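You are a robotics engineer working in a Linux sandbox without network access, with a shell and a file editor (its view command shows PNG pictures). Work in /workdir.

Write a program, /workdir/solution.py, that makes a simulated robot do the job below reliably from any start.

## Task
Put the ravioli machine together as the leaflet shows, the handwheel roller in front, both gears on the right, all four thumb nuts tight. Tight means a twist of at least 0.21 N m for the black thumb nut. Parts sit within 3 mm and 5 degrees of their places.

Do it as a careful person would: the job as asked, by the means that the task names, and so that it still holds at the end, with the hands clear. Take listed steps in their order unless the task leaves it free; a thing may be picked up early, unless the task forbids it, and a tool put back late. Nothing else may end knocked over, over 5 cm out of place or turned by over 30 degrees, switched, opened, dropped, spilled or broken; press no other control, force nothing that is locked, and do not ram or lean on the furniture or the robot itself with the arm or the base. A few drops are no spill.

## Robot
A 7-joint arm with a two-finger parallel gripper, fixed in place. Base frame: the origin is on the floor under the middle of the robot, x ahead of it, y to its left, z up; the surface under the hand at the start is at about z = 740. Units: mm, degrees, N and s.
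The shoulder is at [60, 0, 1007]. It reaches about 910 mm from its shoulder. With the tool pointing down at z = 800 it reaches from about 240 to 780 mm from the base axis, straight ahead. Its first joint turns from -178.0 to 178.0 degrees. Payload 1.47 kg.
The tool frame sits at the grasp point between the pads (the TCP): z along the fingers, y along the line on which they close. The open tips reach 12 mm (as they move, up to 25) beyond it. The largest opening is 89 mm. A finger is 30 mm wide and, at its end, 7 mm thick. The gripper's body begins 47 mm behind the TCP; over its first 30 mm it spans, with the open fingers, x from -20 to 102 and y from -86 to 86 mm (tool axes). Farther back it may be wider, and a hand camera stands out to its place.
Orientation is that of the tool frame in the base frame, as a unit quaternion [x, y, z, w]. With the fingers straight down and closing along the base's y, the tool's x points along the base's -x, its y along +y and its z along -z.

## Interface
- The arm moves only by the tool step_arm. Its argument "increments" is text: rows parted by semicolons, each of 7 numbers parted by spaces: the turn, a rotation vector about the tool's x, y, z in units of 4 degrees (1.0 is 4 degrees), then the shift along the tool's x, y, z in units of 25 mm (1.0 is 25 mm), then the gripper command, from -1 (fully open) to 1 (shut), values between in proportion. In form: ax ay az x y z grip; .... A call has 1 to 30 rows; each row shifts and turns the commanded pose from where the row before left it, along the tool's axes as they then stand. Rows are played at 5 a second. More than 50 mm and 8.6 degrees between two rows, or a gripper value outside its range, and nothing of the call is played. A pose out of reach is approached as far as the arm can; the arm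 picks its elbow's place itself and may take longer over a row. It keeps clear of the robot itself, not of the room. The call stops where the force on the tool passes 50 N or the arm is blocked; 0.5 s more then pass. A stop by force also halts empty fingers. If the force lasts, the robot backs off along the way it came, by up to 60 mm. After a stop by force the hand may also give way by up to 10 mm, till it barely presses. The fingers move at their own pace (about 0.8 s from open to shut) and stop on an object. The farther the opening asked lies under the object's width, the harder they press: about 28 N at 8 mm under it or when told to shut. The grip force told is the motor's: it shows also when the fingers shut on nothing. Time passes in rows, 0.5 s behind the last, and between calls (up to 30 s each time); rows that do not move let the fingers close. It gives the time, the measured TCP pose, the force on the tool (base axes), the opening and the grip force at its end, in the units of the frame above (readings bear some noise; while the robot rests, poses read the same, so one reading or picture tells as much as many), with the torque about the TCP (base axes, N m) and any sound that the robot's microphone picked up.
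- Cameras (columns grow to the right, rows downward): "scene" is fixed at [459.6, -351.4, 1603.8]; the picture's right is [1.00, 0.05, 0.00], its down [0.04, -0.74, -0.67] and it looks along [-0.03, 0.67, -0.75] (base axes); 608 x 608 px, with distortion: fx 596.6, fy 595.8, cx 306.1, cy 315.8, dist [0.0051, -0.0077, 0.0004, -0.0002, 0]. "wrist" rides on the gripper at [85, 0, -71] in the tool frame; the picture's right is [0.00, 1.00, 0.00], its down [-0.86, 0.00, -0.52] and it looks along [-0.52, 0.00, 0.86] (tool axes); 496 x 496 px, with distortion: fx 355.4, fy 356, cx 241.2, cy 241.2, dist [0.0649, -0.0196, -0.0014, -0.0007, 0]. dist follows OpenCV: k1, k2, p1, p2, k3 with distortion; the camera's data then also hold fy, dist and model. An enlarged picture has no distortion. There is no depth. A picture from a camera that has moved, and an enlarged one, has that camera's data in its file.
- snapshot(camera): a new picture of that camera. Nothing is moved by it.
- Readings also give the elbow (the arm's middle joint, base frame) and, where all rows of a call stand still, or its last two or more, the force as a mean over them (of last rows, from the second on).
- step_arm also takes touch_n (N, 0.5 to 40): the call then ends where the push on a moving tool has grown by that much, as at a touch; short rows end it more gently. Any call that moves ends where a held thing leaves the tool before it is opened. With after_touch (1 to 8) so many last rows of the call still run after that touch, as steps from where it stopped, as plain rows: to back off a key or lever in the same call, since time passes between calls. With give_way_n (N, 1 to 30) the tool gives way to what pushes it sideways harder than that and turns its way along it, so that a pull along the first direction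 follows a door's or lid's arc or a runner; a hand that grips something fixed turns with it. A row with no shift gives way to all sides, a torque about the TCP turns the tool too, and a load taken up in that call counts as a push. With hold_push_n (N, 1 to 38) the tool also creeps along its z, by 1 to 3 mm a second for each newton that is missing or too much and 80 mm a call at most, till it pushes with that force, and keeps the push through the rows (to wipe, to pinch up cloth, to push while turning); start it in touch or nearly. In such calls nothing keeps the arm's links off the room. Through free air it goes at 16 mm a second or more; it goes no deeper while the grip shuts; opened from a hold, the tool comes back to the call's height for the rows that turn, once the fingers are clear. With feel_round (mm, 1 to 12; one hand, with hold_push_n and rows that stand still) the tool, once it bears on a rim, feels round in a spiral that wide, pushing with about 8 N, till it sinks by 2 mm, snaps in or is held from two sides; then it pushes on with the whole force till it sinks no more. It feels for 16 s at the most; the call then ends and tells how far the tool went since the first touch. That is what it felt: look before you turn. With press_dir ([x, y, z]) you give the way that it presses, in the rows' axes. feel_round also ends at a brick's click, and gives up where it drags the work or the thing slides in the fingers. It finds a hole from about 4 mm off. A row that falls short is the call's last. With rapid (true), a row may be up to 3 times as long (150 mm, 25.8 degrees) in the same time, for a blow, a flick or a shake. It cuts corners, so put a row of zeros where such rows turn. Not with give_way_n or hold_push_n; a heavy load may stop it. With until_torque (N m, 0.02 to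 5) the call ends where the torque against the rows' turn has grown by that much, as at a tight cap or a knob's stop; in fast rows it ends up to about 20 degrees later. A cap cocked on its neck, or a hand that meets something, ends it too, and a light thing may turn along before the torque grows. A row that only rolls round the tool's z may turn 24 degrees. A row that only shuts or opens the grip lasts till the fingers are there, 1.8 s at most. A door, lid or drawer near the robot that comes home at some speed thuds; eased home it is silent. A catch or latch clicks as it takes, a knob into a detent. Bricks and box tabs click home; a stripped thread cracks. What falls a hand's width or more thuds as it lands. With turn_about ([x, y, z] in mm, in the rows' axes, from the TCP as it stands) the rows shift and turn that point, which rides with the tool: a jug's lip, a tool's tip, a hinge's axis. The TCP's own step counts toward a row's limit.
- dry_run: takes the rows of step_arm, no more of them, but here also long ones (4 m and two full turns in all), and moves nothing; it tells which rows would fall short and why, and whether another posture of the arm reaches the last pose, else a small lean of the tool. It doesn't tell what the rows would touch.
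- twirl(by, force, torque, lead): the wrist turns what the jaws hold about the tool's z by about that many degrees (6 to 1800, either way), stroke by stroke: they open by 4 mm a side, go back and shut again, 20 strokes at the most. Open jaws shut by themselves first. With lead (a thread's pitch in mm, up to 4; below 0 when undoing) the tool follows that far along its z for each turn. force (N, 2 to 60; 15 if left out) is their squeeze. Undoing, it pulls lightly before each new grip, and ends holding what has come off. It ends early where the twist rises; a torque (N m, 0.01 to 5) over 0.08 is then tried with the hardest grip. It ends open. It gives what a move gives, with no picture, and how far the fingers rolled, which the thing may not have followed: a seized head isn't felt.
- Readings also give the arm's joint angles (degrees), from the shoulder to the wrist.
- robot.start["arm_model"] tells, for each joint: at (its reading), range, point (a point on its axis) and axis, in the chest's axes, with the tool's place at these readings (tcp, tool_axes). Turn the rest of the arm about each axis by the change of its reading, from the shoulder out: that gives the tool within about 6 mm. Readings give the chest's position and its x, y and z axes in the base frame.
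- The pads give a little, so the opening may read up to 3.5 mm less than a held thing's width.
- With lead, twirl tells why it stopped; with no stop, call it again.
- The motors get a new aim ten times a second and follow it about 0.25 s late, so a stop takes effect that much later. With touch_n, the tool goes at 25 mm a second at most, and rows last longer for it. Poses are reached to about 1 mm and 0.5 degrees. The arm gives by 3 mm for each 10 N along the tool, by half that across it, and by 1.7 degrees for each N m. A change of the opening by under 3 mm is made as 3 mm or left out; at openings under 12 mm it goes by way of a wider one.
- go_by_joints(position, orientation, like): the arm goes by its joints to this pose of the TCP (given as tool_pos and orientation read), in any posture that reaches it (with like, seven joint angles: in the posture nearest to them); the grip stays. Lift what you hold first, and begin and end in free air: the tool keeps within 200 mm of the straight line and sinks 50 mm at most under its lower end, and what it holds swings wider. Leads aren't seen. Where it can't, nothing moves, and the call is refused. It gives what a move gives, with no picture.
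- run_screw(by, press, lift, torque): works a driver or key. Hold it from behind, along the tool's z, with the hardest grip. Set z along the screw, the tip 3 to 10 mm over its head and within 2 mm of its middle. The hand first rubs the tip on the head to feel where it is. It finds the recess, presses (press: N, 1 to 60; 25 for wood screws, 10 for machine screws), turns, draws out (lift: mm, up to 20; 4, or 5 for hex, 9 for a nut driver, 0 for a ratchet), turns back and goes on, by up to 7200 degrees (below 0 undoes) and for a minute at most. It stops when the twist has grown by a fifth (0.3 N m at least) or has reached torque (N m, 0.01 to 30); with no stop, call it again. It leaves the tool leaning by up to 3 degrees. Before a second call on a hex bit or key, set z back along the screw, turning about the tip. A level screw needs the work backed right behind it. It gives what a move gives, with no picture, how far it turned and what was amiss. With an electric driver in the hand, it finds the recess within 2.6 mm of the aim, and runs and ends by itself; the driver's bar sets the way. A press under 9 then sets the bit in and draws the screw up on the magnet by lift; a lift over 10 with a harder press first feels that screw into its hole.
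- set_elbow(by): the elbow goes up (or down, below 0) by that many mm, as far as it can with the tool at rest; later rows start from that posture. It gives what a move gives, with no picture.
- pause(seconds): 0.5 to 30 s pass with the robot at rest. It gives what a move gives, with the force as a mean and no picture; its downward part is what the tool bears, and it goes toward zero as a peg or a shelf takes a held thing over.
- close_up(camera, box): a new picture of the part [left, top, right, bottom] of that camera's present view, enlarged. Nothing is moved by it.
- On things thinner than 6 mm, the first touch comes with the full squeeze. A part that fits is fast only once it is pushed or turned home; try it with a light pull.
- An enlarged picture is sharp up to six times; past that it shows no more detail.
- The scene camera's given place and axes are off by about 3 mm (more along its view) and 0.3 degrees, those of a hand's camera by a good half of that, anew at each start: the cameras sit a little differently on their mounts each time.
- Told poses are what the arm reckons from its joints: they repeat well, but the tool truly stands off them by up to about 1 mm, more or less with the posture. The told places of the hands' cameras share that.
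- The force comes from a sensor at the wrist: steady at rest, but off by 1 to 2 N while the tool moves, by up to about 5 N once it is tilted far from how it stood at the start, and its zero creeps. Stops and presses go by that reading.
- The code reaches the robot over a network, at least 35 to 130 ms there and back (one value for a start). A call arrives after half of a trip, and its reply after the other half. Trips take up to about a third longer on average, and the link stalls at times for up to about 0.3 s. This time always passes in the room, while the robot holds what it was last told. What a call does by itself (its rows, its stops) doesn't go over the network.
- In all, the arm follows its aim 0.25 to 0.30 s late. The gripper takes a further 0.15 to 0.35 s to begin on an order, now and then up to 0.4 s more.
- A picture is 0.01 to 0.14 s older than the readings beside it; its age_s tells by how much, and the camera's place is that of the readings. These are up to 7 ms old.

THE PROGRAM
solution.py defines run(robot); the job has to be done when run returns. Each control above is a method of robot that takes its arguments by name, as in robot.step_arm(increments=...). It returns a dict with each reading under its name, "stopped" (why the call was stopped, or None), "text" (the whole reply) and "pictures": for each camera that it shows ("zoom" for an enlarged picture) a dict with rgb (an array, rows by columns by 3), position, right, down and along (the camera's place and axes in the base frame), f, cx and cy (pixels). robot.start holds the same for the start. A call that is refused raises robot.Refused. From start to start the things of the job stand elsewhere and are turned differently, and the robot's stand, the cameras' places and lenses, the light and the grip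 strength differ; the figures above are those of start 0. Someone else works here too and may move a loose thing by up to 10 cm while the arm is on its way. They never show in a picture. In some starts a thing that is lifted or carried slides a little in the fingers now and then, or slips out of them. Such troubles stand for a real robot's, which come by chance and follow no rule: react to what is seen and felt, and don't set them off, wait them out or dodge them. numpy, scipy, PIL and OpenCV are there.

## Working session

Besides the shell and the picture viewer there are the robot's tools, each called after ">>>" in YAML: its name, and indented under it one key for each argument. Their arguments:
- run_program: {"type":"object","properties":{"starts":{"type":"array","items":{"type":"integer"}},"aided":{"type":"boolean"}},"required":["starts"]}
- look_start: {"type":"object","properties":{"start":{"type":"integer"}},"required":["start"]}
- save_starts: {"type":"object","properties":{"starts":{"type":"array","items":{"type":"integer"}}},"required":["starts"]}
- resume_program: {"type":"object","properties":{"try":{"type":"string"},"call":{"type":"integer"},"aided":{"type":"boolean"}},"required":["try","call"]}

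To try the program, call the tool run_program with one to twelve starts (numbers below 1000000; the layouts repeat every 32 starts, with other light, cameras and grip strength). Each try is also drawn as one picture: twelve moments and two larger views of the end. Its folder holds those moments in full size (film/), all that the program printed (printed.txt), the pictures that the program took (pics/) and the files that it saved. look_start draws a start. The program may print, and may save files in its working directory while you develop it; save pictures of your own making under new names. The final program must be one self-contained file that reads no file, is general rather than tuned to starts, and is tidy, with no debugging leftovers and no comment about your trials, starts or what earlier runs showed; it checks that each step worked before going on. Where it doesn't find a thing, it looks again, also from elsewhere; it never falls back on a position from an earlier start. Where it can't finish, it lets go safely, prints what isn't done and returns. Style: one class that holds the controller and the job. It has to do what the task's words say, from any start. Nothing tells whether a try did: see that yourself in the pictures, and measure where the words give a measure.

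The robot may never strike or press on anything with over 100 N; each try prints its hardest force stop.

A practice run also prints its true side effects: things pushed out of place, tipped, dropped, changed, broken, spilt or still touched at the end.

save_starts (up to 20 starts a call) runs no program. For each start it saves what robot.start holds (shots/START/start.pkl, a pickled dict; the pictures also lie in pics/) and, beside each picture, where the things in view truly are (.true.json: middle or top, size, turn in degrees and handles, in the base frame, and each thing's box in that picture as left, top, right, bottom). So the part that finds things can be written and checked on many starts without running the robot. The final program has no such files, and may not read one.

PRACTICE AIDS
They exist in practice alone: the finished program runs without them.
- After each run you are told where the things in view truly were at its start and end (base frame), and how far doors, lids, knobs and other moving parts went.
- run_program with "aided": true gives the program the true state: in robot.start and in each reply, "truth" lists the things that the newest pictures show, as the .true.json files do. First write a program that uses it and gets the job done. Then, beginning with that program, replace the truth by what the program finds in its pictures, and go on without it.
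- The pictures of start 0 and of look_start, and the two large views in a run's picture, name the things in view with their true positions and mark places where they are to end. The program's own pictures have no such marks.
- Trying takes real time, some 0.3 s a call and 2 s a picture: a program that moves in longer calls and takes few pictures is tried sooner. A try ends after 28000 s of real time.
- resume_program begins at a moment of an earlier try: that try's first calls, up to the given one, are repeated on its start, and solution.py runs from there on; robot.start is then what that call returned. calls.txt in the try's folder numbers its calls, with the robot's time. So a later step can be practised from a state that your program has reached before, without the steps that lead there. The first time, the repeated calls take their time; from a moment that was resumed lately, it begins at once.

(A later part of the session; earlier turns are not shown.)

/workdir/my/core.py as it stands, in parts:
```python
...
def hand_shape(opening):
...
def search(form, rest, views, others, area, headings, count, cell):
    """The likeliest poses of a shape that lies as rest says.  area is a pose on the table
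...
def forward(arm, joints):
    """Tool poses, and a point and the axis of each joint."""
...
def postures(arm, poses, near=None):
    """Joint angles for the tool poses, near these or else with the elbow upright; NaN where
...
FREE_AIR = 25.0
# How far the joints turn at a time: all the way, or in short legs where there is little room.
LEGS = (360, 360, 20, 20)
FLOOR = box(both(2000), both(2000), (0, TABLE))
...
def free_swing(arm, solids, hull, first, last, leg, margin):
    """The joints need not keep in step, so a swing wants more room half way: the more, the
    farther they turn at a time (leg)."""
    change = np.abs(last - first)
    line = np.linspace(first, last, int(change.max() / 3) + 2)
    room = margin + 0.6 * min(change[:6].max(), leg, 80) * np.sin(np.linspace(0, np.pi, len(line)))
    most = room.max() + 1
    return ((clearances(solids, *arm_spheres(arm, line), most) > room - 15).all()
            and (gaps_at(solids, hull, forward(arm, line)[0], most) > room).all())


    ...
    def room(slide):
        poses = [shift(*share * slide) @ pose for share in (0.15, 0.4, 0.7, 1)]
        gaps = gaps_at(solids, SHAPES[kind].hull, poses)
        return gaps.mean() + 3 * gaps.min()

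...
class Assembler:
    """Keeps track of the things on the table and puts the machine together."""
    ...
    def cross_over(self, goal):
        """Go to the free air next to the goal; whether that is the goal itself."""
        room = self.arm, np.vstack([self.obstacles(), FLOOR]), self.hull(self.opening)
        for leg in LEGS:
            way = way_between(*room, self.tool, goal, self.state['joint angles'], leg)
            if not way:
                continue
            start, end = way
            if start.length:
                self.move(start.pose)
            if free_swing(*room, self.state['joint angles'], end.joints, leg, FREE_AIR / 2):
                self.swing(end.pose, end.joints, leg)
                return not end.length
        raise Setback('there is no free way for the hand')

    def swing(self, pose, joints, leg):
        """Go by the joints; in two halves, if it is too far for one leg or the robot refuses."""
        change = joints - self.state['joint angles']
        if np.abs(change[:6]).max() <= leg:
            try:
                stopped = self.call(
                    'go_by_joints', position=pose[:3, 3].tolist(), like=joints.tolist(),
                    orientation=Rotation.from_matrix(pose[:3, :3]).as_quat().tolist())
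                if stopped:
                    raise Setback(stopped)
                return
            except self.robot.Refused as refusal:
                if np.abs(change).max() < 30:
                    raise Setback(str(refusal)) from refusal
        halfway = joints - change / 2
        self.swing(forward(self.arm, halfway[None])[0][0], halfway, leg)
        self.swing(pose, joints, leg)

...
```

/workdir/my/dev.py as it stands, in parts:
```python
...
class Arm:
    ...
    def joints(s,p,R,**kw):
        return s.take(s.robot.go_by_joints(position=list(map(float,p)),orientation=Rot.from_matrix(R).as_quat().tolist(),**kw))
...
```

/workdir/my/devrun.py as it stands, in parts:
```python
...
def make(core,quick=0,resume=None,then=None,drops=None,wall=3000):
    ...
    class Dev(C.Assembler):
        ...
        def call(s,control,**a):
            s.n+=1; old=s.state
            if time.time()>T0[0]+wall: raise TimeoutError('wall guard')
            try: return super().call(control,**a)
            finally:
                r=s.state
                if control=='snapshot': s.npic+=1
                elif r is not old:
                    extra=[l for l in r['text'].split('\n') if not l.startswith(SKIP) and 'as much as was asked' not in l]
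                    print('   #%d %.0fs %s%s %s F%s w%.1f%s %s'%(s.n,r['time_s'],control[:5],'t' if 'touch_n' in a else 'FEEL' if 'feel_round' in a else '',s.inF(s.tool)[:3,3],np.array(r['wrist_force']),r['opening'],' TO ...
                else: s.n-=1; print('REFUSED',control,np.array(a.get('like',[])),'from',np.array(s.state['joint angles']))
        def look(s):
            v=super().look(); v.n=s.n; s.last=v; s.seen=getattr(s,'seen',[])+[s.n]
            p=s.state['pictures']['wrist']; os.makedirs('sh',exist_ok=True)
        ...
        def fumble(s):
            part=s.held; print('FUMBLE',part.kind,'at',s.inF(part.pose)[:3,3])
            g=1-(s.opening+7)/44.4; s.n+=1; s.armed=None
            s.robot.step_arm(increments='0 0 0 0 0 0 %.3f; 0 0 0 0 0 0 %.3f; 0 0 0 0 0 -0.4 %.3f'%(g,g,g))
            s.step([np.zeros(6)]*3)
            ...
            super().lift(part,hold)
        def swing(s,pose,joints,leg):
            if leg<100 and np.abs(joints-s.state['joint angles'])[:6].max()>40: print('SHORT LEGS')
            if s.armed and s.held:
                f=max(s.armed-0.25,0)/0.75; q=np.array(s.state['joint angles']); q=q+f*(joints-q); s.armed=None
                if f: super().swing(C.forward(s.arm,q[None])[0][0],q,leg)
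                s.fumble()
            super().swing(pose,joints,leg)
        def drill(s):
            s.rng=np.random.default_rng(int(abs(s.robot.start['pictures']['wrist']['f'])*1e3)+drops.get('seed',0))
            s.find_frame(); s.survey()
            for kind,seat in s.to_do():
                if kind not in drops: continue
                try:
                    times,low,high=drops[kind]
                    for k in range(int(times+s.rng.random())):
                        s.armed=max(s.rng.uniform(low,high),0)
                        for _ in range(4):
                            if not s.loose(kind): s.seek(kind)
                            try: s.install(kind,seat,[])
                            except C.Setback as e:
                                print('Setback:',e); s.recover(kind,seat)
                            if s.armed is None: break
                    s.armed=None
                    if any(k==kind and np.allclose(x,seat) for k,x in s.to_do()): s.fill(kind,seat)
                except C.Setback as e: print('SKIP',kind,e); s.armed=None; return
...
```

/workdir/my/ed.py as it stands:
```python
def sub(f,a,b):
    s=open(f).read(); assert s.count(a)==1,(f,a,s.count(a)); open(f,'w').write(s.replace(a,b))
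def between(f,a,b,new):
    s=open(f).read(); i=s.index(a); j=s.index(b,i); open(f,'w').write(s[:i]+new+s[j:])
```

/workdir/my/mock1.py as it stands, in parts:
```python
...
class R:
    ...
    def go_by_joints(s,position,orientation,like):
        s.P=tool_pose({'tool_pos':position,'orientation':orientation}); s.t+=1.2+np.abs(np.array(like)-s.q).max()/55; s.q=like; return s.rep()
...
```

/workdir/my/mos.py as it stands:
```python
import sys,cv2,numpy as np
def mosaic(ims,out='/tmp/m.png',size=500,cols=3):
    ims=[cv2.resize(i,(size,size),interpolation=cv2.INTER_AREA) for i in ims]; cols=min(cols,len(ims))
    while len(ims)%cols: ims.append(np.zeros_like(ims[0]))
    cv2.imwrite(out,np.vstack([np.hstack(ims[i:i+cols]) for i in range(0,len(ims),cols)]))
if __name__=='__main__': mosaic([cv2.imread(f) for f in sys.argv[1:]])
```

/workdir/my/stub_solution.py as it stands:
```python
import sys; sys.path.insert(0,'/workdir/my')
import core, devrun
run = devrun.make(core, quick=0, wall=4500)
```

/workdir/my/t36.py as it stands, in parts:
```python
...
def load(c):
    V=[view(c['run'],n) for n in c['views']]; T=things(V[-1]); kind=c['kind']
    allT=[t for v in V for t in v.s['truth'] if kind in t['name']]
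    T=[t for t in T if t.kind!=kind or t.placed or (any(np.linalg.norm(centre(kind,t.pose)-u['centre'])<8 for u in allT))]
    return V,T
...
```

```bash
cd /workdir; cp my/core.py solution.py; cat runs/047_start47/log.txt
```

```text
[22 -1 0 116 -27 45 -93] [50 -13 0 144 -29 -13 25] +0.2/8 | in -0.0/2 -0.1/1 +0.2/3 | out +0.7/1 +0.8/2 +0.0/7 | direct -0.0/3 -0.1/6
[30 -3 0 118 -45 70 -45] [50 -1 0 142 71 -30 -37] -0.0/0 | in -0.1/1 -0.0/1 -0.1/6 | out +0.8/2 +0.7/2 -0.1/3
[-41 26 0 70 5 93 13] [-50 12 0 135 -71 -47 30] +0.1/2 | in -0.0/1 -0.1/1 +0.0/3 | out +0.1/1 -0.0/2 -0.0/0 | direct -0.1/1 -0.0/0
[27 -15 0 134 41 72 36] [50 -4 0 150 12 -23 -6] +0.8/1 | in +0.7/1 -0.0/1 +0.8/2 | out +0.1/1 -0.1/1 +0.8/1
[6 5 0 105 -26 74 -44] [-50 6 0 141 -86 -51 35] -0.1/9 | in -0.0/1 -0.0/1 -0.1/7 | out +0.0/0 -0.1/0 -0.0/6
[-30 10 0 100 -35 57 -65] [-50 21 0 125 -44 -42 18] +1.0/1 | in +0.8/1 -0.0/1 -0.1/1 | out +0.2/1 -0.0/1 -0.1/4
[7 -2 0 106 30 51 60] [50 10 0 146 57 -54 -11] +0.1/13 | in -0.1/2 +0.1/1 +0.0/2 | out +0.8/0 +0.1/2 +0.2/9
[4 9 0 106 -47 69 -47] [-50 -2 0 142 -67 -27 29] +0.0/1 | in -0.0/1 -0.0/0 +0.7/4 | out +0.1/1 -0.0/1 +0.8/1
[-35 18 0 84 -11 48 -50] [-50 -10 0 147 44 -21 -123] +0.7/1 | in +0.7/2 -0.0/0 -0.0/2 | out +0.8/0 +0.8/3 -0.1/2 | direct +0.1/2 +0.0/1
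[-16 26 0 72 -29 95 -32] [-50 -2 0 144 -62 -27 33] +0.0/2 | in -0.1/1 +0.2/1 -0.1/5 | out +0.1/1 -0.0/1 -0.0/0
skip [25 22 0 72 -52 41 82] [50 4 0 149 5 -36 -1]
[-20 20 0 63 -8 63 -59] [-50 -3 0 141 -9 -18 -83] +0.1/0 | in -0.1/2 -0.0/1 -0.0/5 | out +0.9/1 -0.1/4 +0.8/0 | direct -0.1/9 -0.1/0
[-4 -13 0 144 -123 58 -128] [50 -14 0 159 23 -20 -21] -0.0/3 | in -0.0/0 -0.1/4 +0.8/4 | out +0.6/0 +0.8/2 -0.1/3
[10 27 0 66 -19 116 -25] [-50 4 0 123 -106 -16 91] +0.2/1 | in -0.1/1 -0.0/1 -0.1/11 | out -0.0/1 -0.1/1 -0.1/1
[-10 7 0 103 -26 100 -33] [-50 3 0 130 104 -32 -69] +0.0/6 | in -0.0/2 -0.0/0 -0.1/5 | out -0.0/2 -0.0/0 -0.0/5 | direct +0.2/6 +0.1/4
[48 13 0 100 39 79 51] [50 0 0 134 -98 -28 68] +0.2/2 | in -0.0/2 -0.1/2 -0.1/1 | out +0.1/1 -0.0/1 -0.0/2
[-5 2 0 90 -3 60 -65] [-50 -12 0 160 -33 -33 -72] +0.1/9 | in -0.0/2 -0.0/1 +0.7/1 | out +0.8/1 +0.8/3 +0.8/8 | direct -0.0/1 -0.1/7
[5 -3 0 105 -52 53 -25] [-50 -1 0 137 -82 -23 52] +0.1/12 | in +0.7/0 -0.0/1 -0.1/7 | out +0.1/0 +0.1/1 +0.8/3 | direct -0.1/25 +0.0/3
[10 13 0 75 -20 89 -35] [-50 25 0 111 -71 -38 42] -0.1/1 | in -0.0/1 -0.0/1 +0.7/2 | out +0.1/1 +0.8/0 -0.1/3
[-41 10 0 97 -6 48 -53] [-50 -20 0 154 57 -22 -134] +0.1/3 | in -0.0/2 -0.0/1 -0.1/4 | out +0.8/1 +0.2/4 +0.8/2 | direct +0.6/4 +0.8/0
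skip [44 24 0 73 -10 91 -19] [50 14 0 133 83 -52 -28]
[-10 13 0 98 39 78 42] [50 6 0 121 -118 -35 83] +0.1/3 | in +0.2/1 -0.1/1 -0.0/7 | out -0.1/0 -0.0/1 -0.0/1
[-45 14 0 92 -25 60 -32] [-50 -5 0 151 75 -47 -134] +0.8/2 | in +0.7/0 -0.0/2 +0.1/1 | out +0.1/0 -0.0/2 +0.2/1 | direct -0.1/0 +0.1/2
[-17 12 0 75 -3 61 -81] [-50 0 0 136 -46 -20 -54] +0.8/1 | in -0.0/1 -0.0/0 +0.1/7 | out +0.0/1 -0.0/1 -0.0/1 | direct -0.1/10 +0.0/2
[6 -5 0 116 -1 57 -80] [-50 8 0 129 -82 -44 -44] +0.7/0 | in +0.8/2 -0.0/1 -0.1/2 | out +0.0/0 -0.1/1 +0.8/1
[-1 20 0 54 24 84 1] [50 26 0 114 91 -58 -28] +0.8/3 | in -0.1/1 -0.0/1 +0.1/1 | out -0.1/1 -0.0/1 -0.1/0
[-1 6 0 84 -5 58 -62] [-50 -4 0 138 -70 -28 -38] +0.1/0 | in -0.1/1 +0.2/2 -0.1/4 | out +0.1/1 -0.0/0 +0.0/0 | direct +0.0/3 +0.1/4
[10 -14 0 129 0 48 -11] [-50 -16 0 135 -132 -29 112] +0.1/1 | in -0.1/1 -0.0/1 -0.1/2 | out -0.1/1 -0.0/1 -0.1/0 | direct +0.7/1 +0.5/1
[10 -6 0 117 0 53 12] [-50 -13 0 159 -54 -38 -63] -0.0/1 | in -0.1/1 -0.0/2 -0.0/1 | out +0.1/1 +0.1/1 +0.8/0 | direct -0.1/2 -0.1/4
```

```bash
cd /workdir/my; cat t62.py; python t62.py | head -40; grep -l "passed its limit" ../runs/*/log.txt ../runs/*/printed.txt 2>/dev/null
```

```text
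from sh import *
d=C.Assembler.__new__(C.Assembler); vars(d).update(pickle.load(open('/workdir/runs/038_start19/state_145.pkl','rb')))
print(apply(inverse(d.frame),np.c_[d.region,np.zeros(len(d.region))])[:,:2].T)
for kind,seat in d.to_do():
    for i in range(5):
        t=time.process_time(); a,b,p=d.choose(d.loose(kind),seat,[])
        print(kind,'|',p.kind,apply(inverse(d.frame),p.pose[:3,3]),'->',apply(inverse(d.frame),b.place[:3,3]),'%.0f'%heading_of(inverse(d.frame)@b.place),a.grip.width,'%.1f'%a.grip.cost,b.is_seat,'%.0fs'%(time.process_time()-t))
        p.pose=b.place
        if b.is_seat: p.pose=seat; p.placed=True; break
[[ 317.9   35.4 -338.8 -440.7 -139.9    0.9  349.2]
 [ 123.1  210.9  126.2 -116.2 -189.7 -188.2 -154.5]]
plain roller | handwheel roller [-324.2   47.8   36. ] -> [-202.8  -71.    26. ] 153 52 0.0 False 23s
plain roller | plain roller [-338.8  126.2   36. ] -> [ 0.  26.5 98. ] 0 52 0.8 True 2s
handwheel roller | handwheel roller [-202.8  -71.    26. ] -> [  0.  -26.5  98. ] 0 52 0.0 True 1s
blue bearing | blue bearing [-440.7 -116.2    0. ] -> [-85.   26.5  98. ] 0 25 1.0 True 4s
blue bearing | blue bearing [-297.  -136.9    0. ] -> [-85.  -26.5  98. ] 0 25 1.0 True 3s
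blue bearing | blue bearing [   0.9 -188.2    0. ] -> [85.  26.5 98. ] 0 25 1.0 True 2s
blue bearing | blue bearing [-49.9 128.8   0. ] -> [-238.  -141.7    0. ] 9 38 3.7 False 21s
blue bearing | blue bearing [-238.  -141.7    0. ] -> [ 85.  -26.5  98. ] 0 25 1.0 True 1s
guard | guard [319.6 -10.6   6. ] -> [ 0. 60. 68.] 0 4 0.5 True 8s
guard | guard [320.5  28.7   6. ] -> [  0. -60.  68.] 180 4 1.3 True 4s
bar | bar [ 159.9 -152.5    0. ] -> [-85.   0. 120.] 0 24 0.0 True 0s
bar | bar [ 215.9 -130.7   -0. ] -> [ 85.   0. 120.] 180 24 0.0 True 0s
nut | nut [-139.9 -189.7    0. ] -> [-85.  60. 140.] 180 27 0.0 True 1s
nut | nut [ -62.2 -159.9    0. ] -> [-85. -60. 140.] 180 27 0.0 True 1s
nut | nut [  85.4 -162.2    0. ] -> [ 85.  60. 140.] 135 27 0.0 True 0s
nut | nut [  37.  -135.6   -0. ] -> [ 85. -60. 140.] 135 27 0.0 True 0s
hopper | hopper [317.9 123.1   0. ] -> [  0.   0. 132.] 180 3 2.7 True 0s
../runs/032_start41/log.txt
../runs/013_start6/printed.txt
../runs/037_start22/printed.txt
../runs/042_start47/printed.txt
../runs/043_start47/printed.txt
```

```bash
cd /workdir; ls -d runs/03[89]* runs/04[01]*; grep -h "joint angles\|tool_pos\|stopped" runs/0{38,39,40,41}_start22/printed.txt; cat runs/037_start22/printed.txt | cut -c1-150; grep -B3 -A2 "passed its limit" runs/032_start41/log.txt | cut -c1-220
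```

```text
runs/038_start19
runs/038_start20
runs/038_start22
runs/038_start24
runs/039_start22
runs/040_start22
runs/041_start19
tool_pos: [125.0, 494.6, 894.0]
joint angles: [79.9, 10.2, 2.8, 117.1, -0.8, 52.8, 11.9]
tool_pos: [452.1, 239.9, 981.2]
joint angles: [13.4, -8.8, -3.7, 159.0, -53.6, -38.0, -62.9]
Setback: the force on the tool passed its limit at 87 N (the readings are from after the stop); the commanded pose is now the measured one.
The machine is put together.
Setback: the handwheel roller is not where it was.
RECOVER spot [  1.2 -24.7  90.9] truth [ -7 -25  91]/17
   #437 1808s step_ [  31.7 -116.6  134.8] F[ 0.8  0.7 -0.5] w62.1 
   #438 1810s go_by [ 57.6 -48.1  94.0] F[-2.7  0.3  0.5] w62.4 ['stopped: the force on the tool passed its limit at 72 N (the readings are from after the stop); the commanded pose is now the measured one']
   #439 1812s step_ [ 58.9 -49.3 243.6] F[ 0.7  0.7 -0.5] w62.1 
   #440 1815s go_by [ 26.0 -26.7 236.7] F[ 0.7  0.3 -0.5] w62.1 grep: runs/041_start22/printed.txt: No such file or directory
```

```bash
cd /workdir; grep -B4 -A3 -E "REFUSED go.*from \[ *(13\.. +14|73\.. +6\.|68\.. +13|38\.. +13)" runs/036*/log.txt runs/038*/log.txt | cut -c1-230 | head -60
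```

```text
runs/036_start128/log.txt-   #146 342s step_t [-317.4    7.4   88.5] F[ 0.3 -0.5 -4.2] w51.7 
runs/036_start128/log.txt-   #147 343s step_ [-316.8    7.5  114.1] F[ 0.2 -0.5 -4.2] w51.7 
runs/036_start128/log.txt-REFUSED go_by_joints [  61.7  -10.4    0.0  147.1   43.5  -21.1 -123.1] from [ 78.0  36.7   1.8  88.2 -13.2  43.4 -48.3]
runs/036_start128/log.txt-   #148 345s go_by [-229.1   21.4  226.3] F[ 0.1 -0.6 -4.2] w51.7 
runs/036_start128/log.txt:REFUSED go_by_joints [  61.7  -10.4    0.0  147.1   43.5  -21.1 -123.1] from [ 68.1  13.3   2.6 117.5  13.0  11.4 -83.8]
runs/036_start128/log.txt-   #149 346s go_by [-129.4   11.7  273.4] F[ 0.1 -0.2 -3.5] w51.7 
runs/036_start128/log.txt-   #150 347s go_by [  1.9 -33.8 300.9] F[ 0.5 -0.6 -4.8] w51.7 
runs/036_start128/log.txt-   #151 354s step_t [ -1.8 -33.5 149.3] F[ 0.4 -0.7 -4.0] w51.7 
--
runs/036_start131/log.txt-   #134 306s step_t [-282.1   48.1   89.4] F[-0.2 -0.1 -4.6] w51.7 
runs/036_start131/log.txt-   #135 307s step_ [-282.6   49.0  115.1] F[-0.4  0.0 -4.7] w51.7 
runs/036_start131/log.txt-REFUSED go_by_joints [  67.8  -19.1    0.0  153.4   59.5  -23.1 -135.4] from [ 75.7  31.8   1.7  96.2 -13.7  39.8 -48.1]
runs/036_start131/log.txt-   #136 309s go_by [-224.9   39.6  244.9] F[ 0.0 -0.3 -4.9] w51.7 
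runs/036_start131/log.txt:REFUSED go_by_joints [  67.8  -19.1    0.0  153.4   59.5  -23.1 -135.4] from [ 73.0   6.3  -0.5 124.8  23.0   8.5 -91.7]
runs/036_start131/log.txt-   #137 310s go_by [-127.8   20.8  288.7] F[-0.8  0.2 -3.9] w51.7 
runs/036_start131/log.txt-   #138 312s go_by [ -0.2 -34.0 300.1] F[-0.4  0.0 -4.9] w51.7 
runs/036_start131/log.txt-   #139 318s step_t [ -0.0 -33.9 150.4] F[-0.4 -0.2 -4.1] w51.7 
--
runs/036_start141/log.txt-REFUSED go_by_joints [-10.1   6.8   0.0 129.2 -97.3 -19.5  77.1] from [ 82.3  36.0   2.5  58.3  -5.8 130.5  -6.2]
runs/036_start141/log.txt-   #373 1027s go_by [253.7 109.2 268.0] F[ 0.1  0.1 -0.4] w24.9 
runs/036_start141/log.txt-REFUSED go_by_joints [-10.1   6.8   0.0 129.2 -97.3 -19.5  77.1] from [ 35.6  21.5   1.8  93.5 -51.3  55.7  35.2]
runs/036_start141/log.txt-   #374 1028s go_by [387.4  50.0 251.2] F[ 0.1  0.2 -0.2] w24.9 
runs/036_start141/log.txt:REFUSED go_by_joints [-10.1   6.8   0.0 129.2 -97.3 -19.5  77.1] from [ 13.1  14.2   0.6 111.3 -73.6  18.3  55.4]
runs/036_start141/log.txt-   #375 1030s go_by [399.4 -12.6 225.1] F[-0.2  0.0 -0.2] w24.9 
runs/036_start141/log.txt-   #376 1031s go_by [372.8 -90.4 196.3] F[ 0.3  0.3 -0.8] w24.9 
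runs/036_start141/log.txt-   #377 1038s step_t [373.9 -91.1  46.8] F[ 0.1  0.1 -0.3] w24.9 
--
runs/038_start22/log.txt-   #142 350s step_t [-320.1   46.3   89.1] F[ 0.3  1.1 -3.4] w51.1 
runs/038_start22/log.txt-   #143 352s step_ [-320.5   46.8  183.9] F[ 0.1  0.9 -3.4] w51.1 
runs/038_start22/log.txt-REFUSED go_by_joints [ 14.7  -4.2   0.0 137.9 -70.5 -27.6 -38.0] from [ 63.8  30.3   2.1  84.5  -5.0  58.5 -62.4]
runs/038_start22/log.txt-   #144 353s go_by [-58.2 100.6 271.8] F[ 0.6  0.7 -3.6] w51.1 
runs/038_start22/log.txt:REFUSED go_by_joints [ 14.7  -4.2   0.0 137.9 -70.5 -27.6 -38.0] from [ 38.2  13.0   2.4 111.1 -37.2  16.0 -50.9]
runs/038_start22/log.txt-   #145 355s go_by [ -2.4  51.3 297.3] F[ 0.2  1.0 -4.1] w51.1 
runs/038_start22/log.txt-   #146 356s go_by [  0.4 -33.7 300.6] F[ 0.4  0.8 -4.3] w51.1 
runs/038_start22/log.txt-   #147 363s step_t [  0.3 -33.8 150.0] F[ 0.4  0.8 -3.4] w51.1 
```

```bash
cd /workdir/my; cat > t66.py <<'E'
from sh import *
import re
np.set_printoptions(precision=0,suppress=True,linewidth=200)
d=C.Assembler.__new__(C.Assembler); vars(d).update(pickle.load(open('/workdir/runs/038_start19/state_145.pkl','rb')))
arm=d.arm; seen=set()
def ang(u,v): return np.degrees(np.arccos(np.clip(u@v,-1,1)))
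for f in sorted(glob.glob('/workdir/runs/03[3-8]*/log.txt')):
    w=''
    for l in open(f):
        if l.startswith('   #'): w=re.search(r' w([\d.-]+)',l).group(1)
        if l.startswith('REFUSED go') and 'from' in l:
            q,a=[np.array(x.split(),float) for x in re.findall(r'\[([^\]]*)\]',l)]
            key=tuple((q/10).round())+tuple((a/20).round())
            if key in seen or max(q[0],a[0])>100: continue
            seen.add(key)
            T=forward(arm,np.linspace(a,q,21))[0]; g=T[:,2,:3]
            v=T[:,:3,3]-T[0,:3,3]; u=v[-1]; s=np.clip(v@u/(u@u+1e-9),0,1); dev=np.linalg.norm(v-s[:,None]*u,axis=1).max(); sink=min(T[0,2,3],T[-1,2,3])-T[:,2,3].min()
            tot=ang(g[0],g[-1]); ex=(ang(g,g[0])+ang(g,g[-1])).max()-tot
            near=postures(arm,T[-1:],a)[0]
            print(w,a.round().astype(int),q.round().astype(int),'dev%.0f sink%.0f tilt%.0f ex%.0f'%(dev,sink,tot,ex),'ik',np.abs(near-q).max().round())
E
python t66.py | sed 's/  */ /g'
```

```text
24.9 [ 66 28 4 70 22 101 53] [ -8 8 0 133 -52 -28 35] dev180 sink28 tilt90 ex1 ik 4.0
51.7 [ 71 44 3 63 -8 63 -59] [ 42 -3 0 141 -9 -18 -83] dev65 sink0 tilt48 ex1 ik 3.0
33.2 [ 47 39 2 66 -19 116 -25] [ -58 10 0 123 -106 -16 91] dev263 sink0 tilt90 ex36 ik 2.0
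33.2 [ -4 24 -1 95 -62 50 33] [ -58 10 0 123 -106 -16 91] dev81 sink0 tilt48 ex4 ik 2.0
33.2 [-29 17 -2 109 -84 16 62] [ -58 10 0 123 -106 -16 91] dev19 sink0 tilt28 ex0 ik 2.0
49.3 [-12 45 -1 54 -29 82 92] [-27 -30 0 150 107 62 146] dev75 sink4 tilt89 ex42 ik 259.0
49.9 [-28 50 -1 67 -15 57 69] [ 5 -10 0 165 -158 67 -99] dev76 sink0 tilt90 ex114 ik 193.0
26.8 [ 33 15 1 103 -26 100 -33] [ -8 7 0 130 104 -32 -69] dev216 sink31 tilt90 ex11 ik 184.0
26.8 [ 11 11 2 117 38 34 -51] [ -8 7 0 130 104 -32 -69] dev109 sink0 tilt18 ex8 ik 184.0
26.8 [ 1 9 1 123 72 1 -61] [ -8 7 0 130 104 -32 -69] dev31 sink0 tilt9 ex1 ik 1.0
33.1 [ 66 25 5 100 39 79 51] [ 67 4 0 134 -98 -28 68] dev208 sink45 tilt90 ex5 ik 184.0
33.1 [ 67 15 2 117 -30 26 60] [ 67 4 0 134 -98 -28 68] dev55 sink0 tilt18 ex5 ik 2.0
33.1 [ 66 10 2 126 -64 -1 64] [ 67 4 0 134 -98 -28 68] dev16 sink0 tilt1 ex4 ik 2.0
51.3 [ 70 26 2 90 -3 60 -65] [ 25 -10 0 160 -33 -33 -72] dev96 sink0 tilt56 ex0 ik 3.0
33.2 [ 40 9 20 137 -82 -23 52] [ 95 29 4 105 -52 53 -25] dev55 sink0 tilt77 ex8 ik 187.0
33.2 [ 40 9 20 137 -82 -23 52] [ 68 19 12 121 -67 15 14] dev10 sink0 tilt42 ex1 ik 8.0
33.2 [ 47 36 1 93 -46 25 4] [ -6 31 0 111 -71 -38 42] dev65 sink0 tilt51 ex1 ik 1.0
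51.2 [ 76 30 2 97 -6 48 -53] [ 67 -20 0 154 57 -22 -134] dev78 sink0 tilt53 ex10 ik 197.0
33.1 [ 93 22 -3 133 83 -52 -28] [ 87 44 0 73 -10 91 -19] dev153 sink30 tilt90 ex4 ik nan
33.1 [ 49 8 10 121 -118 -35 83] [-11 33 0 98 39 78 42] dev266 sink22 tilt90 ex16 ik 198.0
33.1 [ 49 8 10 121 -118 -35 83] [ 19 21 5 109 -39 21 62] dev143 sink0 tilt12 ex16 ik 173.0
33.1 [ 49 8 10 121 -118 -35 83] [ 34 14 7 115 -78 -7 73] dev41 sink0 tilt8 ex2 ik 2.0
51.7 [ 78 37 2 88 -13 43 -48] [ 62 -10 0 147 44 -21 -123] dev62 sink0 tilt45 ex8 ik 182.0
51.7 [ 68 13 3 118 13 11 -84] [ 62 -10 0 147 44 -21 -123] dev21 sink0 tilt28 ex1 ik 182.0
24.9 [ 74 64 4 41 -28 54 -127] [ 41 46 0 48 -2 116 -4] dev68 sink0 tilt0 ex32 ik 4.0
52.1 [ 41 30 2 92 -25 60 -32] [ 36 -3 0 151 75 -47 -134] dev70 sink3 tilt45 ex34 ik 180.0
52.1 [ 37 14 2 121 24 7 -82] [ 36 -3 0 151 75 -47 -134] dev41 sink0 tilt39 ex3 ik 180.0
26.9 [-50 -40 2 168 50 70 57] [ 67 4 0 134 96 -24 -70] dev149 sink0 tilt90 ex30 ik 2.0
26.9 [ 8 -18 1 151 73 23 -7] [ 67 4 0 134 96 -24 -70] dev45 sink0 tilt58 ex3 ik 1.0
51.3 [ 61 36 2 75 -3 61 -81] [ 28 0 0 136 -46 -20 -54] dev85 sink0 tilt52 ex2 ik 2.0
4.2 [ 25 65 2 40 -33 75 -86] [ 26 23 0 66 29 101 74] dev9 sink0 tilt0 ex51 ik 2.0
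4.2 [ 25 65 2 40 -33 75 -86] [25 44 1 53 -2 88 -6] dev1 sink0 tilt25 ex6 ik 1.0
51.7 [ 76 32 2 96 -14 40 -48] [ 68 -19 0 153 60 -23 -135] dev80 sink0 tilt45 ex10 ik 194.0
51.7 [ 73 6 0 125 23 8 -92] [ 68 -19 0 153 60 -23 -135] dev24 sink0 tilt27 ex1 ik 192.0
51.7 [ 48 7 5 116 -1 57 -80] [ -8 12 0 129 -82 -44 -44] dev110 sink0 tilt60 ex6 ik 182.0
51.7 [ 21 10 2 122 -40 7 -64] [ -8 12 0 129 -82 -44 -44] dev36 sink0 tilt22 ex2 ik 2.0
4.1 [ 12 55 -12 69 -65 32 -68] [ -1 26 0 78 31 109 45] dev107 sink0 tilt15 ex68 ik 112.0
51.2 [ 74 30 4 97 -8 47 -49] [ 67 -20 0 154 58 -23 -134] dev79 sink0 tilt52 ex10 ik 200.0
24.9 [ 82 36 2 58 -6 130 -6] [-10 7 0 129 -97 -20 77] dev218 sink0 tilt90 ex28 ik 185.0
24.9 [ 36 22 2 94 -51 56 35] [-10 7 0 129 -97 -20 77] dev87 sink0 tilt39 ex5 ik 2.0
24.9 [ 13 14 1 111 -74 18 55] [-10 7 0 129 -97 -20 77] dev18 sink0 tilt24 ex0 ik 1.0
4.0 [-14 53 0 60 -33 60 -94] [-15 4 0 100 29 86 70] dev9 sink0 tilt0 ex56 ik 360.0
51.2 [ 82 30 -2 97 -5 47 -52] [ 67 -19 0 154 58 -23 -134] dev78 sink0 tilt53 ex11 ik 191.0
51.2 [ 74 5 -1 125 26 12 -92] [ 67 -19 0 154 58 -23 -134] dev24 sink0 tilt30 ex1 ik 192.0
51.1 [ 64 30 2 84 -5 58 -62] [ 15 -4 0 138 -70 -28 -38] dev117 sink0 tilt52 ex1 ik 2.0
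51.1 [ 38 13 2 111 -37 16 -51] [ 15 -4 0 138 -70 -28 -38] dev34 sink0 tilt17 ex1 ik 2.0
51.3 [ 68 30 3 85 -4 58 -72] [ 25 -9 0 145 -52 -22 -51] dev96 sink0 tilt52 ex1 ik 3.0
```

```bash
cd /workdir/my; cat > t67.py <<'E'
from sh import *
np.set_printoptions(precision=0,suppress=True,linewidth=200)
d=C.Assembler.__new__(C.Assembler); vars(d).update(pickle.load(open('/workdir/runs/038_start19/state_145.pkl','rb')))
arm=d.arm; print(arm.limits.T)
c,r=hand_shape(50).hull
for q2,q4 in ((-20,135),(-20,150),(-30,150),(-35,160),(-10,135),(-10,145),(-25,145)):
    for q6 in (20,-9,-38):
        T=forward(arm,np.array([[0,q2,0,q4,0,q6,q7] for q7 in (0,90,170)],float))[0]
        print(q2,q4,q6,T[0,:3,3],'tilt %.0f'%np.degrees(np.arccos(-T[0,2,2])),(T[:,2,:3]@c.T-r).min(1)+T[:,2,3]-740)
E
python t67.py; cat mock1.py
```

```text
[[-175. -116. -175.   -3. -175.  -95. -175.]
 [ 175.  118.  175.  181.  175.  178.  175.]]
-20 135 20 [ 580.    0. 1105.] tilt 45 [337. 326. 334.]
-20 135 -9 [ 610.    0. 1231.] tilt 74 [458. 435. 411.]
-20 135 -38 [ 575.    0. 1355.] tilt 103 [525. 525. 493.]
-20 150 20 [510.   0. 964.] tilt 30 [196. 188. 193.]
-20 150 -9 [ 572.    0. 1077.] tilt 59 [312. 296. 288.]
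-20 150 -38 [ 570.    0. 1207.] tilt 88 [411. 395. 364.]
-30 150 20 [ 511.    0. 1043.] tilt 40 [275. 264. 272.]
-30 150 -9 [ 552.    0. 1165.] tilt 69 [401. 376. 356.]
-30 150 -38 [ 528.    0. 1292.] tilt 98 [479. 471. 436.]
-35 160 20 [463.   0. 985.] tilt 35 [217. 208. 215.]
-35 160 -9 [ 515.    0. 1104.] tilt 64 [340. 322. 305.]
-35 160 -38 [ 502.    0. 1233.] tilt 93 [429. 416. 383.]
-10 135 20 [ 589.    0. 1013.] tilt 35 [245. 236. 242.]
-10 135 -9 [ 641.    0. 1132.] tilt 64 [367. 349. 332.]
-10 135 -38 [ 628.    0. 1260.] tilt 93 [456. 444. 410.]
-10 145 20 [531.   0. 926.] tilt 25 [158. 151. 156.]
-10 145 -9 [ 602.    0. 1034.] tilt 54 [267. 253. 254.]
-10 145 -38 [ 612.    0. 1162.] tilt 83 [375. 356. 327.]
-25 145 20 [ 536.    0. 1050.] tilt 40 [282. 272. 279.]
-25 145 -9 [ 576.    0. 1173.] tilt 69 [409. 384. 363.]
-25 145 -38 [ 553.    0. 1300.] tilt 98 [486. 479. 443.]
import os,sys; sys.path.insert(0,'/workdir/my')
import core, devrun, t10
from core import *
import pickle
n=int(sys.argv[1]); os.makedirs(f'/tmp/mock/{n}',exist_ok=True); os.chdir(f'/tmp/mock/{n}')
start=pickle.load(open(f'/workdir/shots/{n}/start.pkl','rb')); T,F=t10.layout(n); T[0].placed=True
arm=make_arm(start); cam=inverse(tool_pose(start))@camera_pose(start['pictures']['wrist'])
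class R:
    class Refused(Exception): pass
    def __init__(s): s.start=start; s.P=tool_pose(start); s.q=start['joint angles']; s.w=88; s.t=0; s.want=0
    def rep(s,**k):
        return {'tool_pos':s.P[:3,3].tolist(),'orientation':Rotation.from_matrix(s.P[:3,:3]).as_quat().tolist(),'joint angles':list(s.q),'time_s':s.t,'stopped':None,'text':'','opening':s.w,'wrist_force':[0,0,0],**k}
    def go_by_joints(s,position,orientation,like):
        s.P=tool_pose({'tool_pos':position,'orientation':orientation}); s.t+=1.2+np.abs(np.array(like)-s.q).max()/55; s.q=like; return s.rep()
    def step_arm(s,increments,touch_n=None,**k):
        rows=[np.array(r.split(),float) for r in increments.split(';')]; assert len(rows)<=30
        for r in rows:
            assert np.linalg.norm(r[3:6])<=2 and np.linalg.norm(r[:3])*4<=8.6 and abs(r[6])<=1
            s.P=s.P@shift(*r[3:6]*25)@turn(r[:3]*4,1); s.t+=max(0.2,np.linalg.norm(r[3:6]) if touch_n else 0)
        s.w=max(44.4*(1-r[6]),s.want); s.t+=0.5
        q=postures(arm,s.P[None])[0]; assert not np.isnan(q).any(); s.q=q
        return s.rep()
    def snapshot(s,camera):
        c=s.P@cam; p=dict(start['pictures']['wrist'],position=c[:3,3],right=c[:3,0],down=c[:3,1],along=c[:3,2])
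        return s.rep(pictures={'wrist':p,'scene':start['pictures']['scene']})
    def twirl(s,**k): s.w=43; return s.rep(text='rose to the torque',**{'fingers rolled':1})
core.best_fit=lambda kind,starts,*a,**k:(0.5,starts[0])
core.refit=lambda thing,*a:(0.5,thing.pose); core.credit=lambda *a:0.5
core.fit=lambda form,pose,*a,**k:pose
core.calibrate=lambda p,v:(F,np.eye(4))
core.search=lambda *a:[(1,F)]
core.find=lambda kind,count,*a:[t for t in T if t.kind==kind and not any(t is o for o in a[2])]
run=devrun.make(core); r=R(); take=run.Dev.take; fa=run.Dev.let_go
def tk(s,part,hold): r.want=hold.grip.width; take(s,part,hold)
for t in T: t.pushed=t.fallen=False
def lg(s,*a): fa(s,*a); r.want=0
run.Dev.take=tk; run.Dev.let_go=lg; run.Dev.note=lambda *a:None
run(r)
```

```bash
cd /workdir; sed -n 370,378p runs/036_start141/calls.txt; cat > solution.py <<'E'
import sys; sys.path.insert(0,'/workdir/my')
from core import *
import pickle
def I(x): return str(np.round(x).astype(int).tolist()).replace(',','')
def run(robot):
    import glob
    arm=pickle.load(open(sorted(glob.glob('/workdir/runs/036_start141/state_*.pkl'))[0],'rb'))['arm']
    S=[robot.start]; out=open('log.txt','w',buffering=1)
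    print(I(S[0]['joint angles']),S[0]['opening'],file=out)
    def go(q):
        a=np.array(S[0]['joint angles']); t=S[0]['time_s']; P=forward(arm,q[None])[0][0]
        try: S[0]=robot.go_by_joints(position=P[:3,3].tolist(),orientation=Rotation.from_matrix(P[:3,:3]).as_quat().tolist(),like=q.tolist())
        except robot.Refused as x: return 'REF'
        return '%+.1f/%.0f%s'%(S[0]['time_s']-t-0.85-np.abs(q-a).max()/50,np.abs(np.array(S[0]['joint angles'])-q).max(),S[0]['stopped'] or '')
    def creep(q):
        a=np.array(S[0]['joint angles'])
        return [go(x) for x in np.linspace(a,q,int(np.abs(q-a).max()/20)+2)[1:]] if np.abs(q-a).max()>1 else []
    a=np.array([13.1,14.2,0.6,111.3,-73.6,18.3,55.4]); b=np.array([-10.1,6.8,0.0,129.2,-97.3,-19.5,77.1])
    for off in ([0]*7,[0]*7,[0,-5,0,0,0,0,0],[0,-10,0,0,0,0,0],[0,-20,0,0,0,0,0],[0,-30,0,0,0,0,0],[-20,0,0,0,0,0,0],[-40,0,0,0,0,0,0],[0,0,0,0,0,0,-60],[0,0,0,0,0,0,60],[0,0,0,0,30,0,0],[0,0,0,0,0,-15,0]):
        creep(a+off); print(off,'err %.0f'%np.abs(a+off-S[0]['joint angles']).max(),go(b+off),go(b+off),file=out)
E
```

```text
370 1016.6 s step_arm
371 1019.5 s step_arm
372 1024.3 s step_arm
373 1026.7 s go_by_joints
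374 1028.3 s go_by_joints
375 1029.5 s go_by_joints
376 1030.7 s go_by_joints
377 1037.5 s step_arm
378 1037.6 s snapshot
```

>>> resume_program:
  try: "036_start141"
  call: 374

```text
start 141: the program ran to its end; ended at 1100 s after 56 calls; force stops 0; side effects: none; picture: runs/048_start141/film.png
truly, at the start (base frame, mm): white lower bearing middle [5.0, 546.0, 751.0], turned -146.0 degrees; blue upper bearing middle [130.0, 565.0, 751.0], turned 7.0 degrees; white lower bearing middle [60.0, 596.0, 751.0], turned 48.0 degrees; blue upper bearing middle [158.0, 440.0, 751.0], turned 104.0 degrees; white lower bearing middle [207.0, 478.0, 751.0], turned -113.0 degrees; blue upper bearing middle [226.0, 419.0, 751.0], turned 84.0 degrees; white lower bearing middle [84.0, 454.0, 751.0], turned -180.0 degrees; blue upper bearing middle [475.0, 523.0, 751.0], turned 109.0 degrees; handwheel roller middle [199.0, 604.0, 776.0], turned -48.0 degrees; plain roller middle [268.0, 647.0, 776.0], turned -48.0 degrees; catch pan middle [675.0, 18.0, 750.0], turned 133.0 degrees; yellow finger guard middle [577.0, 246.0, 771.0], turned -57.0 degrees; clamp bar middle [425.0, 180.0, 754.0], turned 158.0 degrees; yellow finger guard middle [611.0, 267.0, 771.0], turned -57.0 degrees; clamp bar middle [508.0, 123.0, 754.0], turned -56.0 degrees; filling hopper middle [756.0, 298.0, 772.0], turned -48.0 degrees
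truly, at the end (base frame, mm): blue upper bearing middle [235.0, 420.0, 757.0], turned 84.0 degrees; blue upper bearing middle [347.0, 467.0, 849.0], turned 135.0 degrees; handwheel roller middle [364.0, 376.0, 838.0], turned -45.0 degrees; plain roller middle [414.0, 402.0, 838.0], turned -45.0 degrees; catch pan middle [389.0, 390.0, 758.0], turned -45.0 degrees; yellow finger guard middle [577.0, 246.0, 771.0], turned -57.0 degrees; clamp bar middle [425.0, 180.0, 754.0], turned 158.0 degrees; yellow finger guard middle [611.0, 267.0, 771.0], turned -57.0 degrees; clamp bar middle [508.0, 123.0, 754.0], turned -56.0 degrees; filling hopper middle [756.0, 298.0, 772.0], turned -48.0 degrees; black thumb nut middle [208.0, 348.0, 749.0], turned -36.0 degrees; black thumb nut middle [238.0, 255.0, 749.0], turned -136.0 degrees; black thumb nut middle [313.0, 241.0, 749.0], turned 25.0 degrees; black thumb nut middle [343.0, 202.0, 749.0], turned -45.0 degrees; slotted block middle [594.0, 257.0, 749.0], turned -57.0 degrees; sausage calzone middle [938.0, 94.0, 750.0], turned 49.0 degrees
```

```bash
cd /workdir; cat runs/048_start141/log.txt
```

```text
[13 14 1 111 -75 18 57] 0.0
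[0, 0, 0, 0, 0, 0, 0] err 0 +0.1/2 -0.1/2
[0, 0, 0, 0, 0, 0, 0] err 1 +0.1/1 -0.1/1
[0, -5, 0, 0, 0, 0, 0] err 0 -0.1/10 -0.1/10
[0, -10, 0, 0, 0, 0, 0] err 1 +0.0/11 +0.7/11
[0, -20, 0, 0, 0, 0, 0] err 2 +0.0/1 -0.1/1
[0, -30, 0, 0, 0, 0, 0] err 1 -0.1/1 -0.1/1
[-20, 0, 0, 0, 0, 0, 0] err 1 -0.1/2 -0.1/2
[-40, 0, 0, 0, 0, 0, 0] err 2 +0.0/3 -0.1/3
[0, 0, 0, 0, 0, 0, -60] err 1 +0.7/1 -0.1/1
[0, 0, 0, 0, 0, 0, 60] err 1 -0.0/2 -0.1/2
[0, 0, 0, 0, 30, 0, 0] err 1 -0.0/2 -0.1/1
[0, 0, 0, 0, 0, -15, 0] err 0 +0.7/6 -0.1/6
```

```bash
cd /workdir; cp my/core.py solution.py; cp -r src my/versions/src5; cd src; PYTHONPATH=/workdir/my python - <<'E'
from ed import *
sub('p6_plan.py','''# How far the joints turn at a time: all the way, or in short legs where there is little room.
LEGS = (360, 360, 20, 20)''','''# How far the joints turn at a time; less where there is little room.  Over a longer leg the robot
# may take a detour of its own.
LEGS = (48, 48, 12, 12)''')
sub('p6_plan.py','''    room = margin + 0.6 * min(change[:6].max(), leg, 80) * np.sin(np.linspace(0, np.pi, len(line)))''',
'''    room = margin + min(0.6 * change[:6].max(), leg) * np.sin(np.linspace(0, np.pi, len(line)))''')
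sub('p8_job.py','''            if free_swing(*room, self.state['joint angles'], end.joints, leg, FREE_AIR / 2):
                self.swing(end.pose, end.joints, leg)
''','''            joints = np.array(self.state['joint angles'])
            if free_swing(*room, joints, end.joints, leg, FREE_AIR / 2):
                self.swing(joints, end.joints, end.pose, leg)
''')
sub('p8_job.py','''    def swing(self, pose, joints, leg):
        """Go by the joints; in two halves, if it is too far for one leg or the robot refuses."""
        change = joints - self.state['joint angles']
        if np.abs(change[:6]).max() <= leg:''','''    def swing(self, first, last, pose, leg):
        """Go by the joints from the first posture to the last, which has the tool at this pose;
        in two halves, if it is too far for one leg or the robot refuses."""
        change = np.abs(last - first)
        if change[:6].max() <= leg:''')
sub('p8_job.py','like=joints.tolist()','like=last.tolist()')
sub('p8_job.py','''                if np.abs(change).max() < 30:''','''                if change.max() < 30:''')
sub('p8_job.py','''        halfway = joints - change / 2
        self.swing(forward(self.arm, halfway[None])[0][0], halfway, leg)
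        self.swing(pose, joints, leg)''','''        halfway = (first + last) / 2
        self.swing(first, halfway, forward(self.arm, halfway[None])[0][0], leg)
        self.swing(halfway, last, pose, leg)''')
f='/workdir/my/devrun.py'
between(f,"        def swing(s,pose,joints,leg):","        def drill(s):",'''        def swing(s,first,last,pose,leg):
            if leg<30 and np.abs(last-first)[:6].max()>40: print('SHORT LEGS')
            if s.armed and s.held:
                f=max(s.armed-0.25,0)/0.75; q=first+f*(last-first); s.armed=None
                if f: super().swing(first,q,C.forward(s.arm,q[None])[0][0],leg)
                s.fumble()
            super().swing(first,last,pose,leg)
''')
sub(f,'''            s.n+=1; old=s.state
''','''            s.n+=1; old=s.state; cpu=min(30,time.process_time()-getattr(s,'cpu',0)); held=bool(s.held)
''')
sub(f,'''                    extra=[l for l in''','''                    if control=='go_by_joints':
                        q0,q1=np.array(old['joint angles']),np.array(r['joint angles'])
                        with open('swings.txt','a') as g: print(s.n,int(held),'%.2f %.2f'%(cpu,r['time_s']-old['time_s']),*q0,*np.round(a['like'],1),*q1,file=g)
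                    extra=[l for l in''')
sub(f,'''                else: s.n-=1; print('REFUSED',control,np.array(a.get('like',[])),'from',np.array(s.state['joint angles']))
''','''                else: s.n-=1; print('REFUSED',control,np.array(a.get('like',[])),'from',np.array(s.state['joint angles']))
                s.cpu=time.process_time()
''')
E
sh build.sh; grep -n "def drill\|def swing" ../my/devrun.py; cd ../my; nproc; for n in 15 22 19; do (timeout 500 python mock1.py $n; tail -2 /tmp/mock/$n/log.txt; grep -c go_by /tmp/mock/$n/log.txt) & done; wait
```

```text
125:        def swing(s,first,last,pose,leg):
132:        def drill(s):
2
Not done: blue bearing, guard, guard, bar, bar, nut, nut, nut, nut, hopper.
END robot 463s wall 30s
92Traceback (most recent call last):
  File "/workdir/my/mock1.py", line 6, in <module>
    start=pickle.load(open(f'/workdir/shots/{n}/start.pkl','rb')); T,F=t10.layout(n); T[0].placed=True
                      ~~~~^^^^^^^^^^^^^^^^^^^^^^^^^^^^^^^^^^^^^^
FileNotFoundError: [Errno 2] No such file or directory: '/workdir/shots/22/start.pkl'
Traceback (most recent call last):
  File "/workdir/my/mock1.py", line 6, in <module>
    start=pickle.load(open(f'/workdir/shots/{n}/start.pkl','rb')); T,F=t10.layout(n); T[0].placed=True
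                      ~~~~^^^^^^^^^^^^^^^^^^^^^^^^^^^^^^^^^^^^^^
FileNotFoundError: [Errno 2] No such file or directory: '/workdir/shots/19/start.pkl'
tail: cannot open '/tmp/mock/19/log.txt' for reading: No such file or directory
grep: /tmp/mock/19/log.txt: No such file or directory
tail: cannot open '/tmp/mock/22/log.txt' for reading: No such file or directory
grep: /tmp/mock/22/log.txt: No such file or directory
```

```bash
tail -22 /tmp/mock/15/log.txt | cut -c1-200
```

```text
   #270 428s go_by [119.2  41.0 324.6] F[0 0 0] w88.0 ['']
   #272 430s go_by [315.4  15.6 319.6] F[0 0 0] w88.0 ['']
   #273 432s go_by [519.2 -99.0 324.6] F[0 0 0] w88.0 ['']
   #275 434s go_by [110.3  24.7 236.1] F[0 0 0] w88.0 ['']
   #277 437s go_by [ 73.7  27.7 237.2] F[0 0 0] w88.0 ['']
gather 2 views 0s:  lacking ['blue bearing']
   #279 442s go_by [130.4 -46.3 273.4] F[0 0 0] w88.0 ['']
   #281 444s go_by [ 57.0  49.9 260.2] F[0 0 0] w88.0 ['']
   #282 445s go_by [-53.7 114.9 232.9] F[0 0 0] w88.0 ['']
gather 4 views 0s:  lacking ['blue bearing']
   #284 447s go_by [-30.4  67.4 236.9] F[0 0 0] w88.0 ['']
   #285 449s go_by [  1.2  11.3 262.2] F[0 0 0] w88.0 ['']
   #286 450s step_t [  1.2  11.3 237.2] F[0 0 0] w88.0 ['']
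   #288 454s go_by [  1.0 -23.0 236.3] F[0 0 0] w88.0 ['']
gather 2 views 0s:  lacking ['blue bearing']
   #290 459s go_by [ 78.7  -1.4 275.6] F[0 0 0] w88.0 ['']
   #292 461s go_by [ 140.9 -117.6  217.5] F[0 0 0] w88.0 ['']
gather 4 views 0s:  lacking ['blue bearing']
GIVE UP a blue bearing is missing
   #294 463s go_by [-17.2 -31.8 424.6] F[0 0 0] w88.0 ['']
Not done: blue bearing, guard, guard, bar, bar, nut, nut, nut, nut, hopper.
END robot 463s wall 30s
```

```bash
cd /workdir; cp my/stub_solution.py solution.py; sed -i 's/quick=0/quick=3/' solution.py; cat solution.py; cat my/sb my/lg
```

```text
import sys; sys.path.insert(0,'/workdir/my')
import core, devrun
run = devrun.make(core, quick=3, wall=4500)
#!/bin/bash
# sb RUN : setbacks of all starts of a run
for d in /workdir/runs/$1_start*; do echo "--- $(basename $d)"; awk '/^   #/{n=$1} /Setback|heard|GIVE|END|Error|Not done|together/{print n, $0}' $d/log.txt | sed 's/ F\[.*\] w/ w/' | cut -c1-120 | awk '{k=$0; sub(/^[^ ]* /,"",k); if(k!=p) print; p=k}' | head -${2:-12}; done
#!/bin/bash
# lg RUN START [from [to]] : log lines (calls from..to) ; without from: summary
f=/workdir/runs/$1_start$2/log.txt
if [ "$3" = s ]; then awk '/^==/{last=$0} /Setback|REFUSED|heard|GIVE|END|Error|Not done|together|STAGE|FEEL/{ if(last!="" && $0!=last) print last; last=""; print}' $f | uniq | cut -c1-150 | head -${4:-24}
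elif [ -z "$3" ]; then grep -vE "^   #|^frame error|^gather" $f | cut -c1-170
else awk -v a=$3 -v b=${4:-99999} '/^   #/{n=substr($1,2)+0} n>=a&&n<=b' $f | cut -c1-210; fi
```

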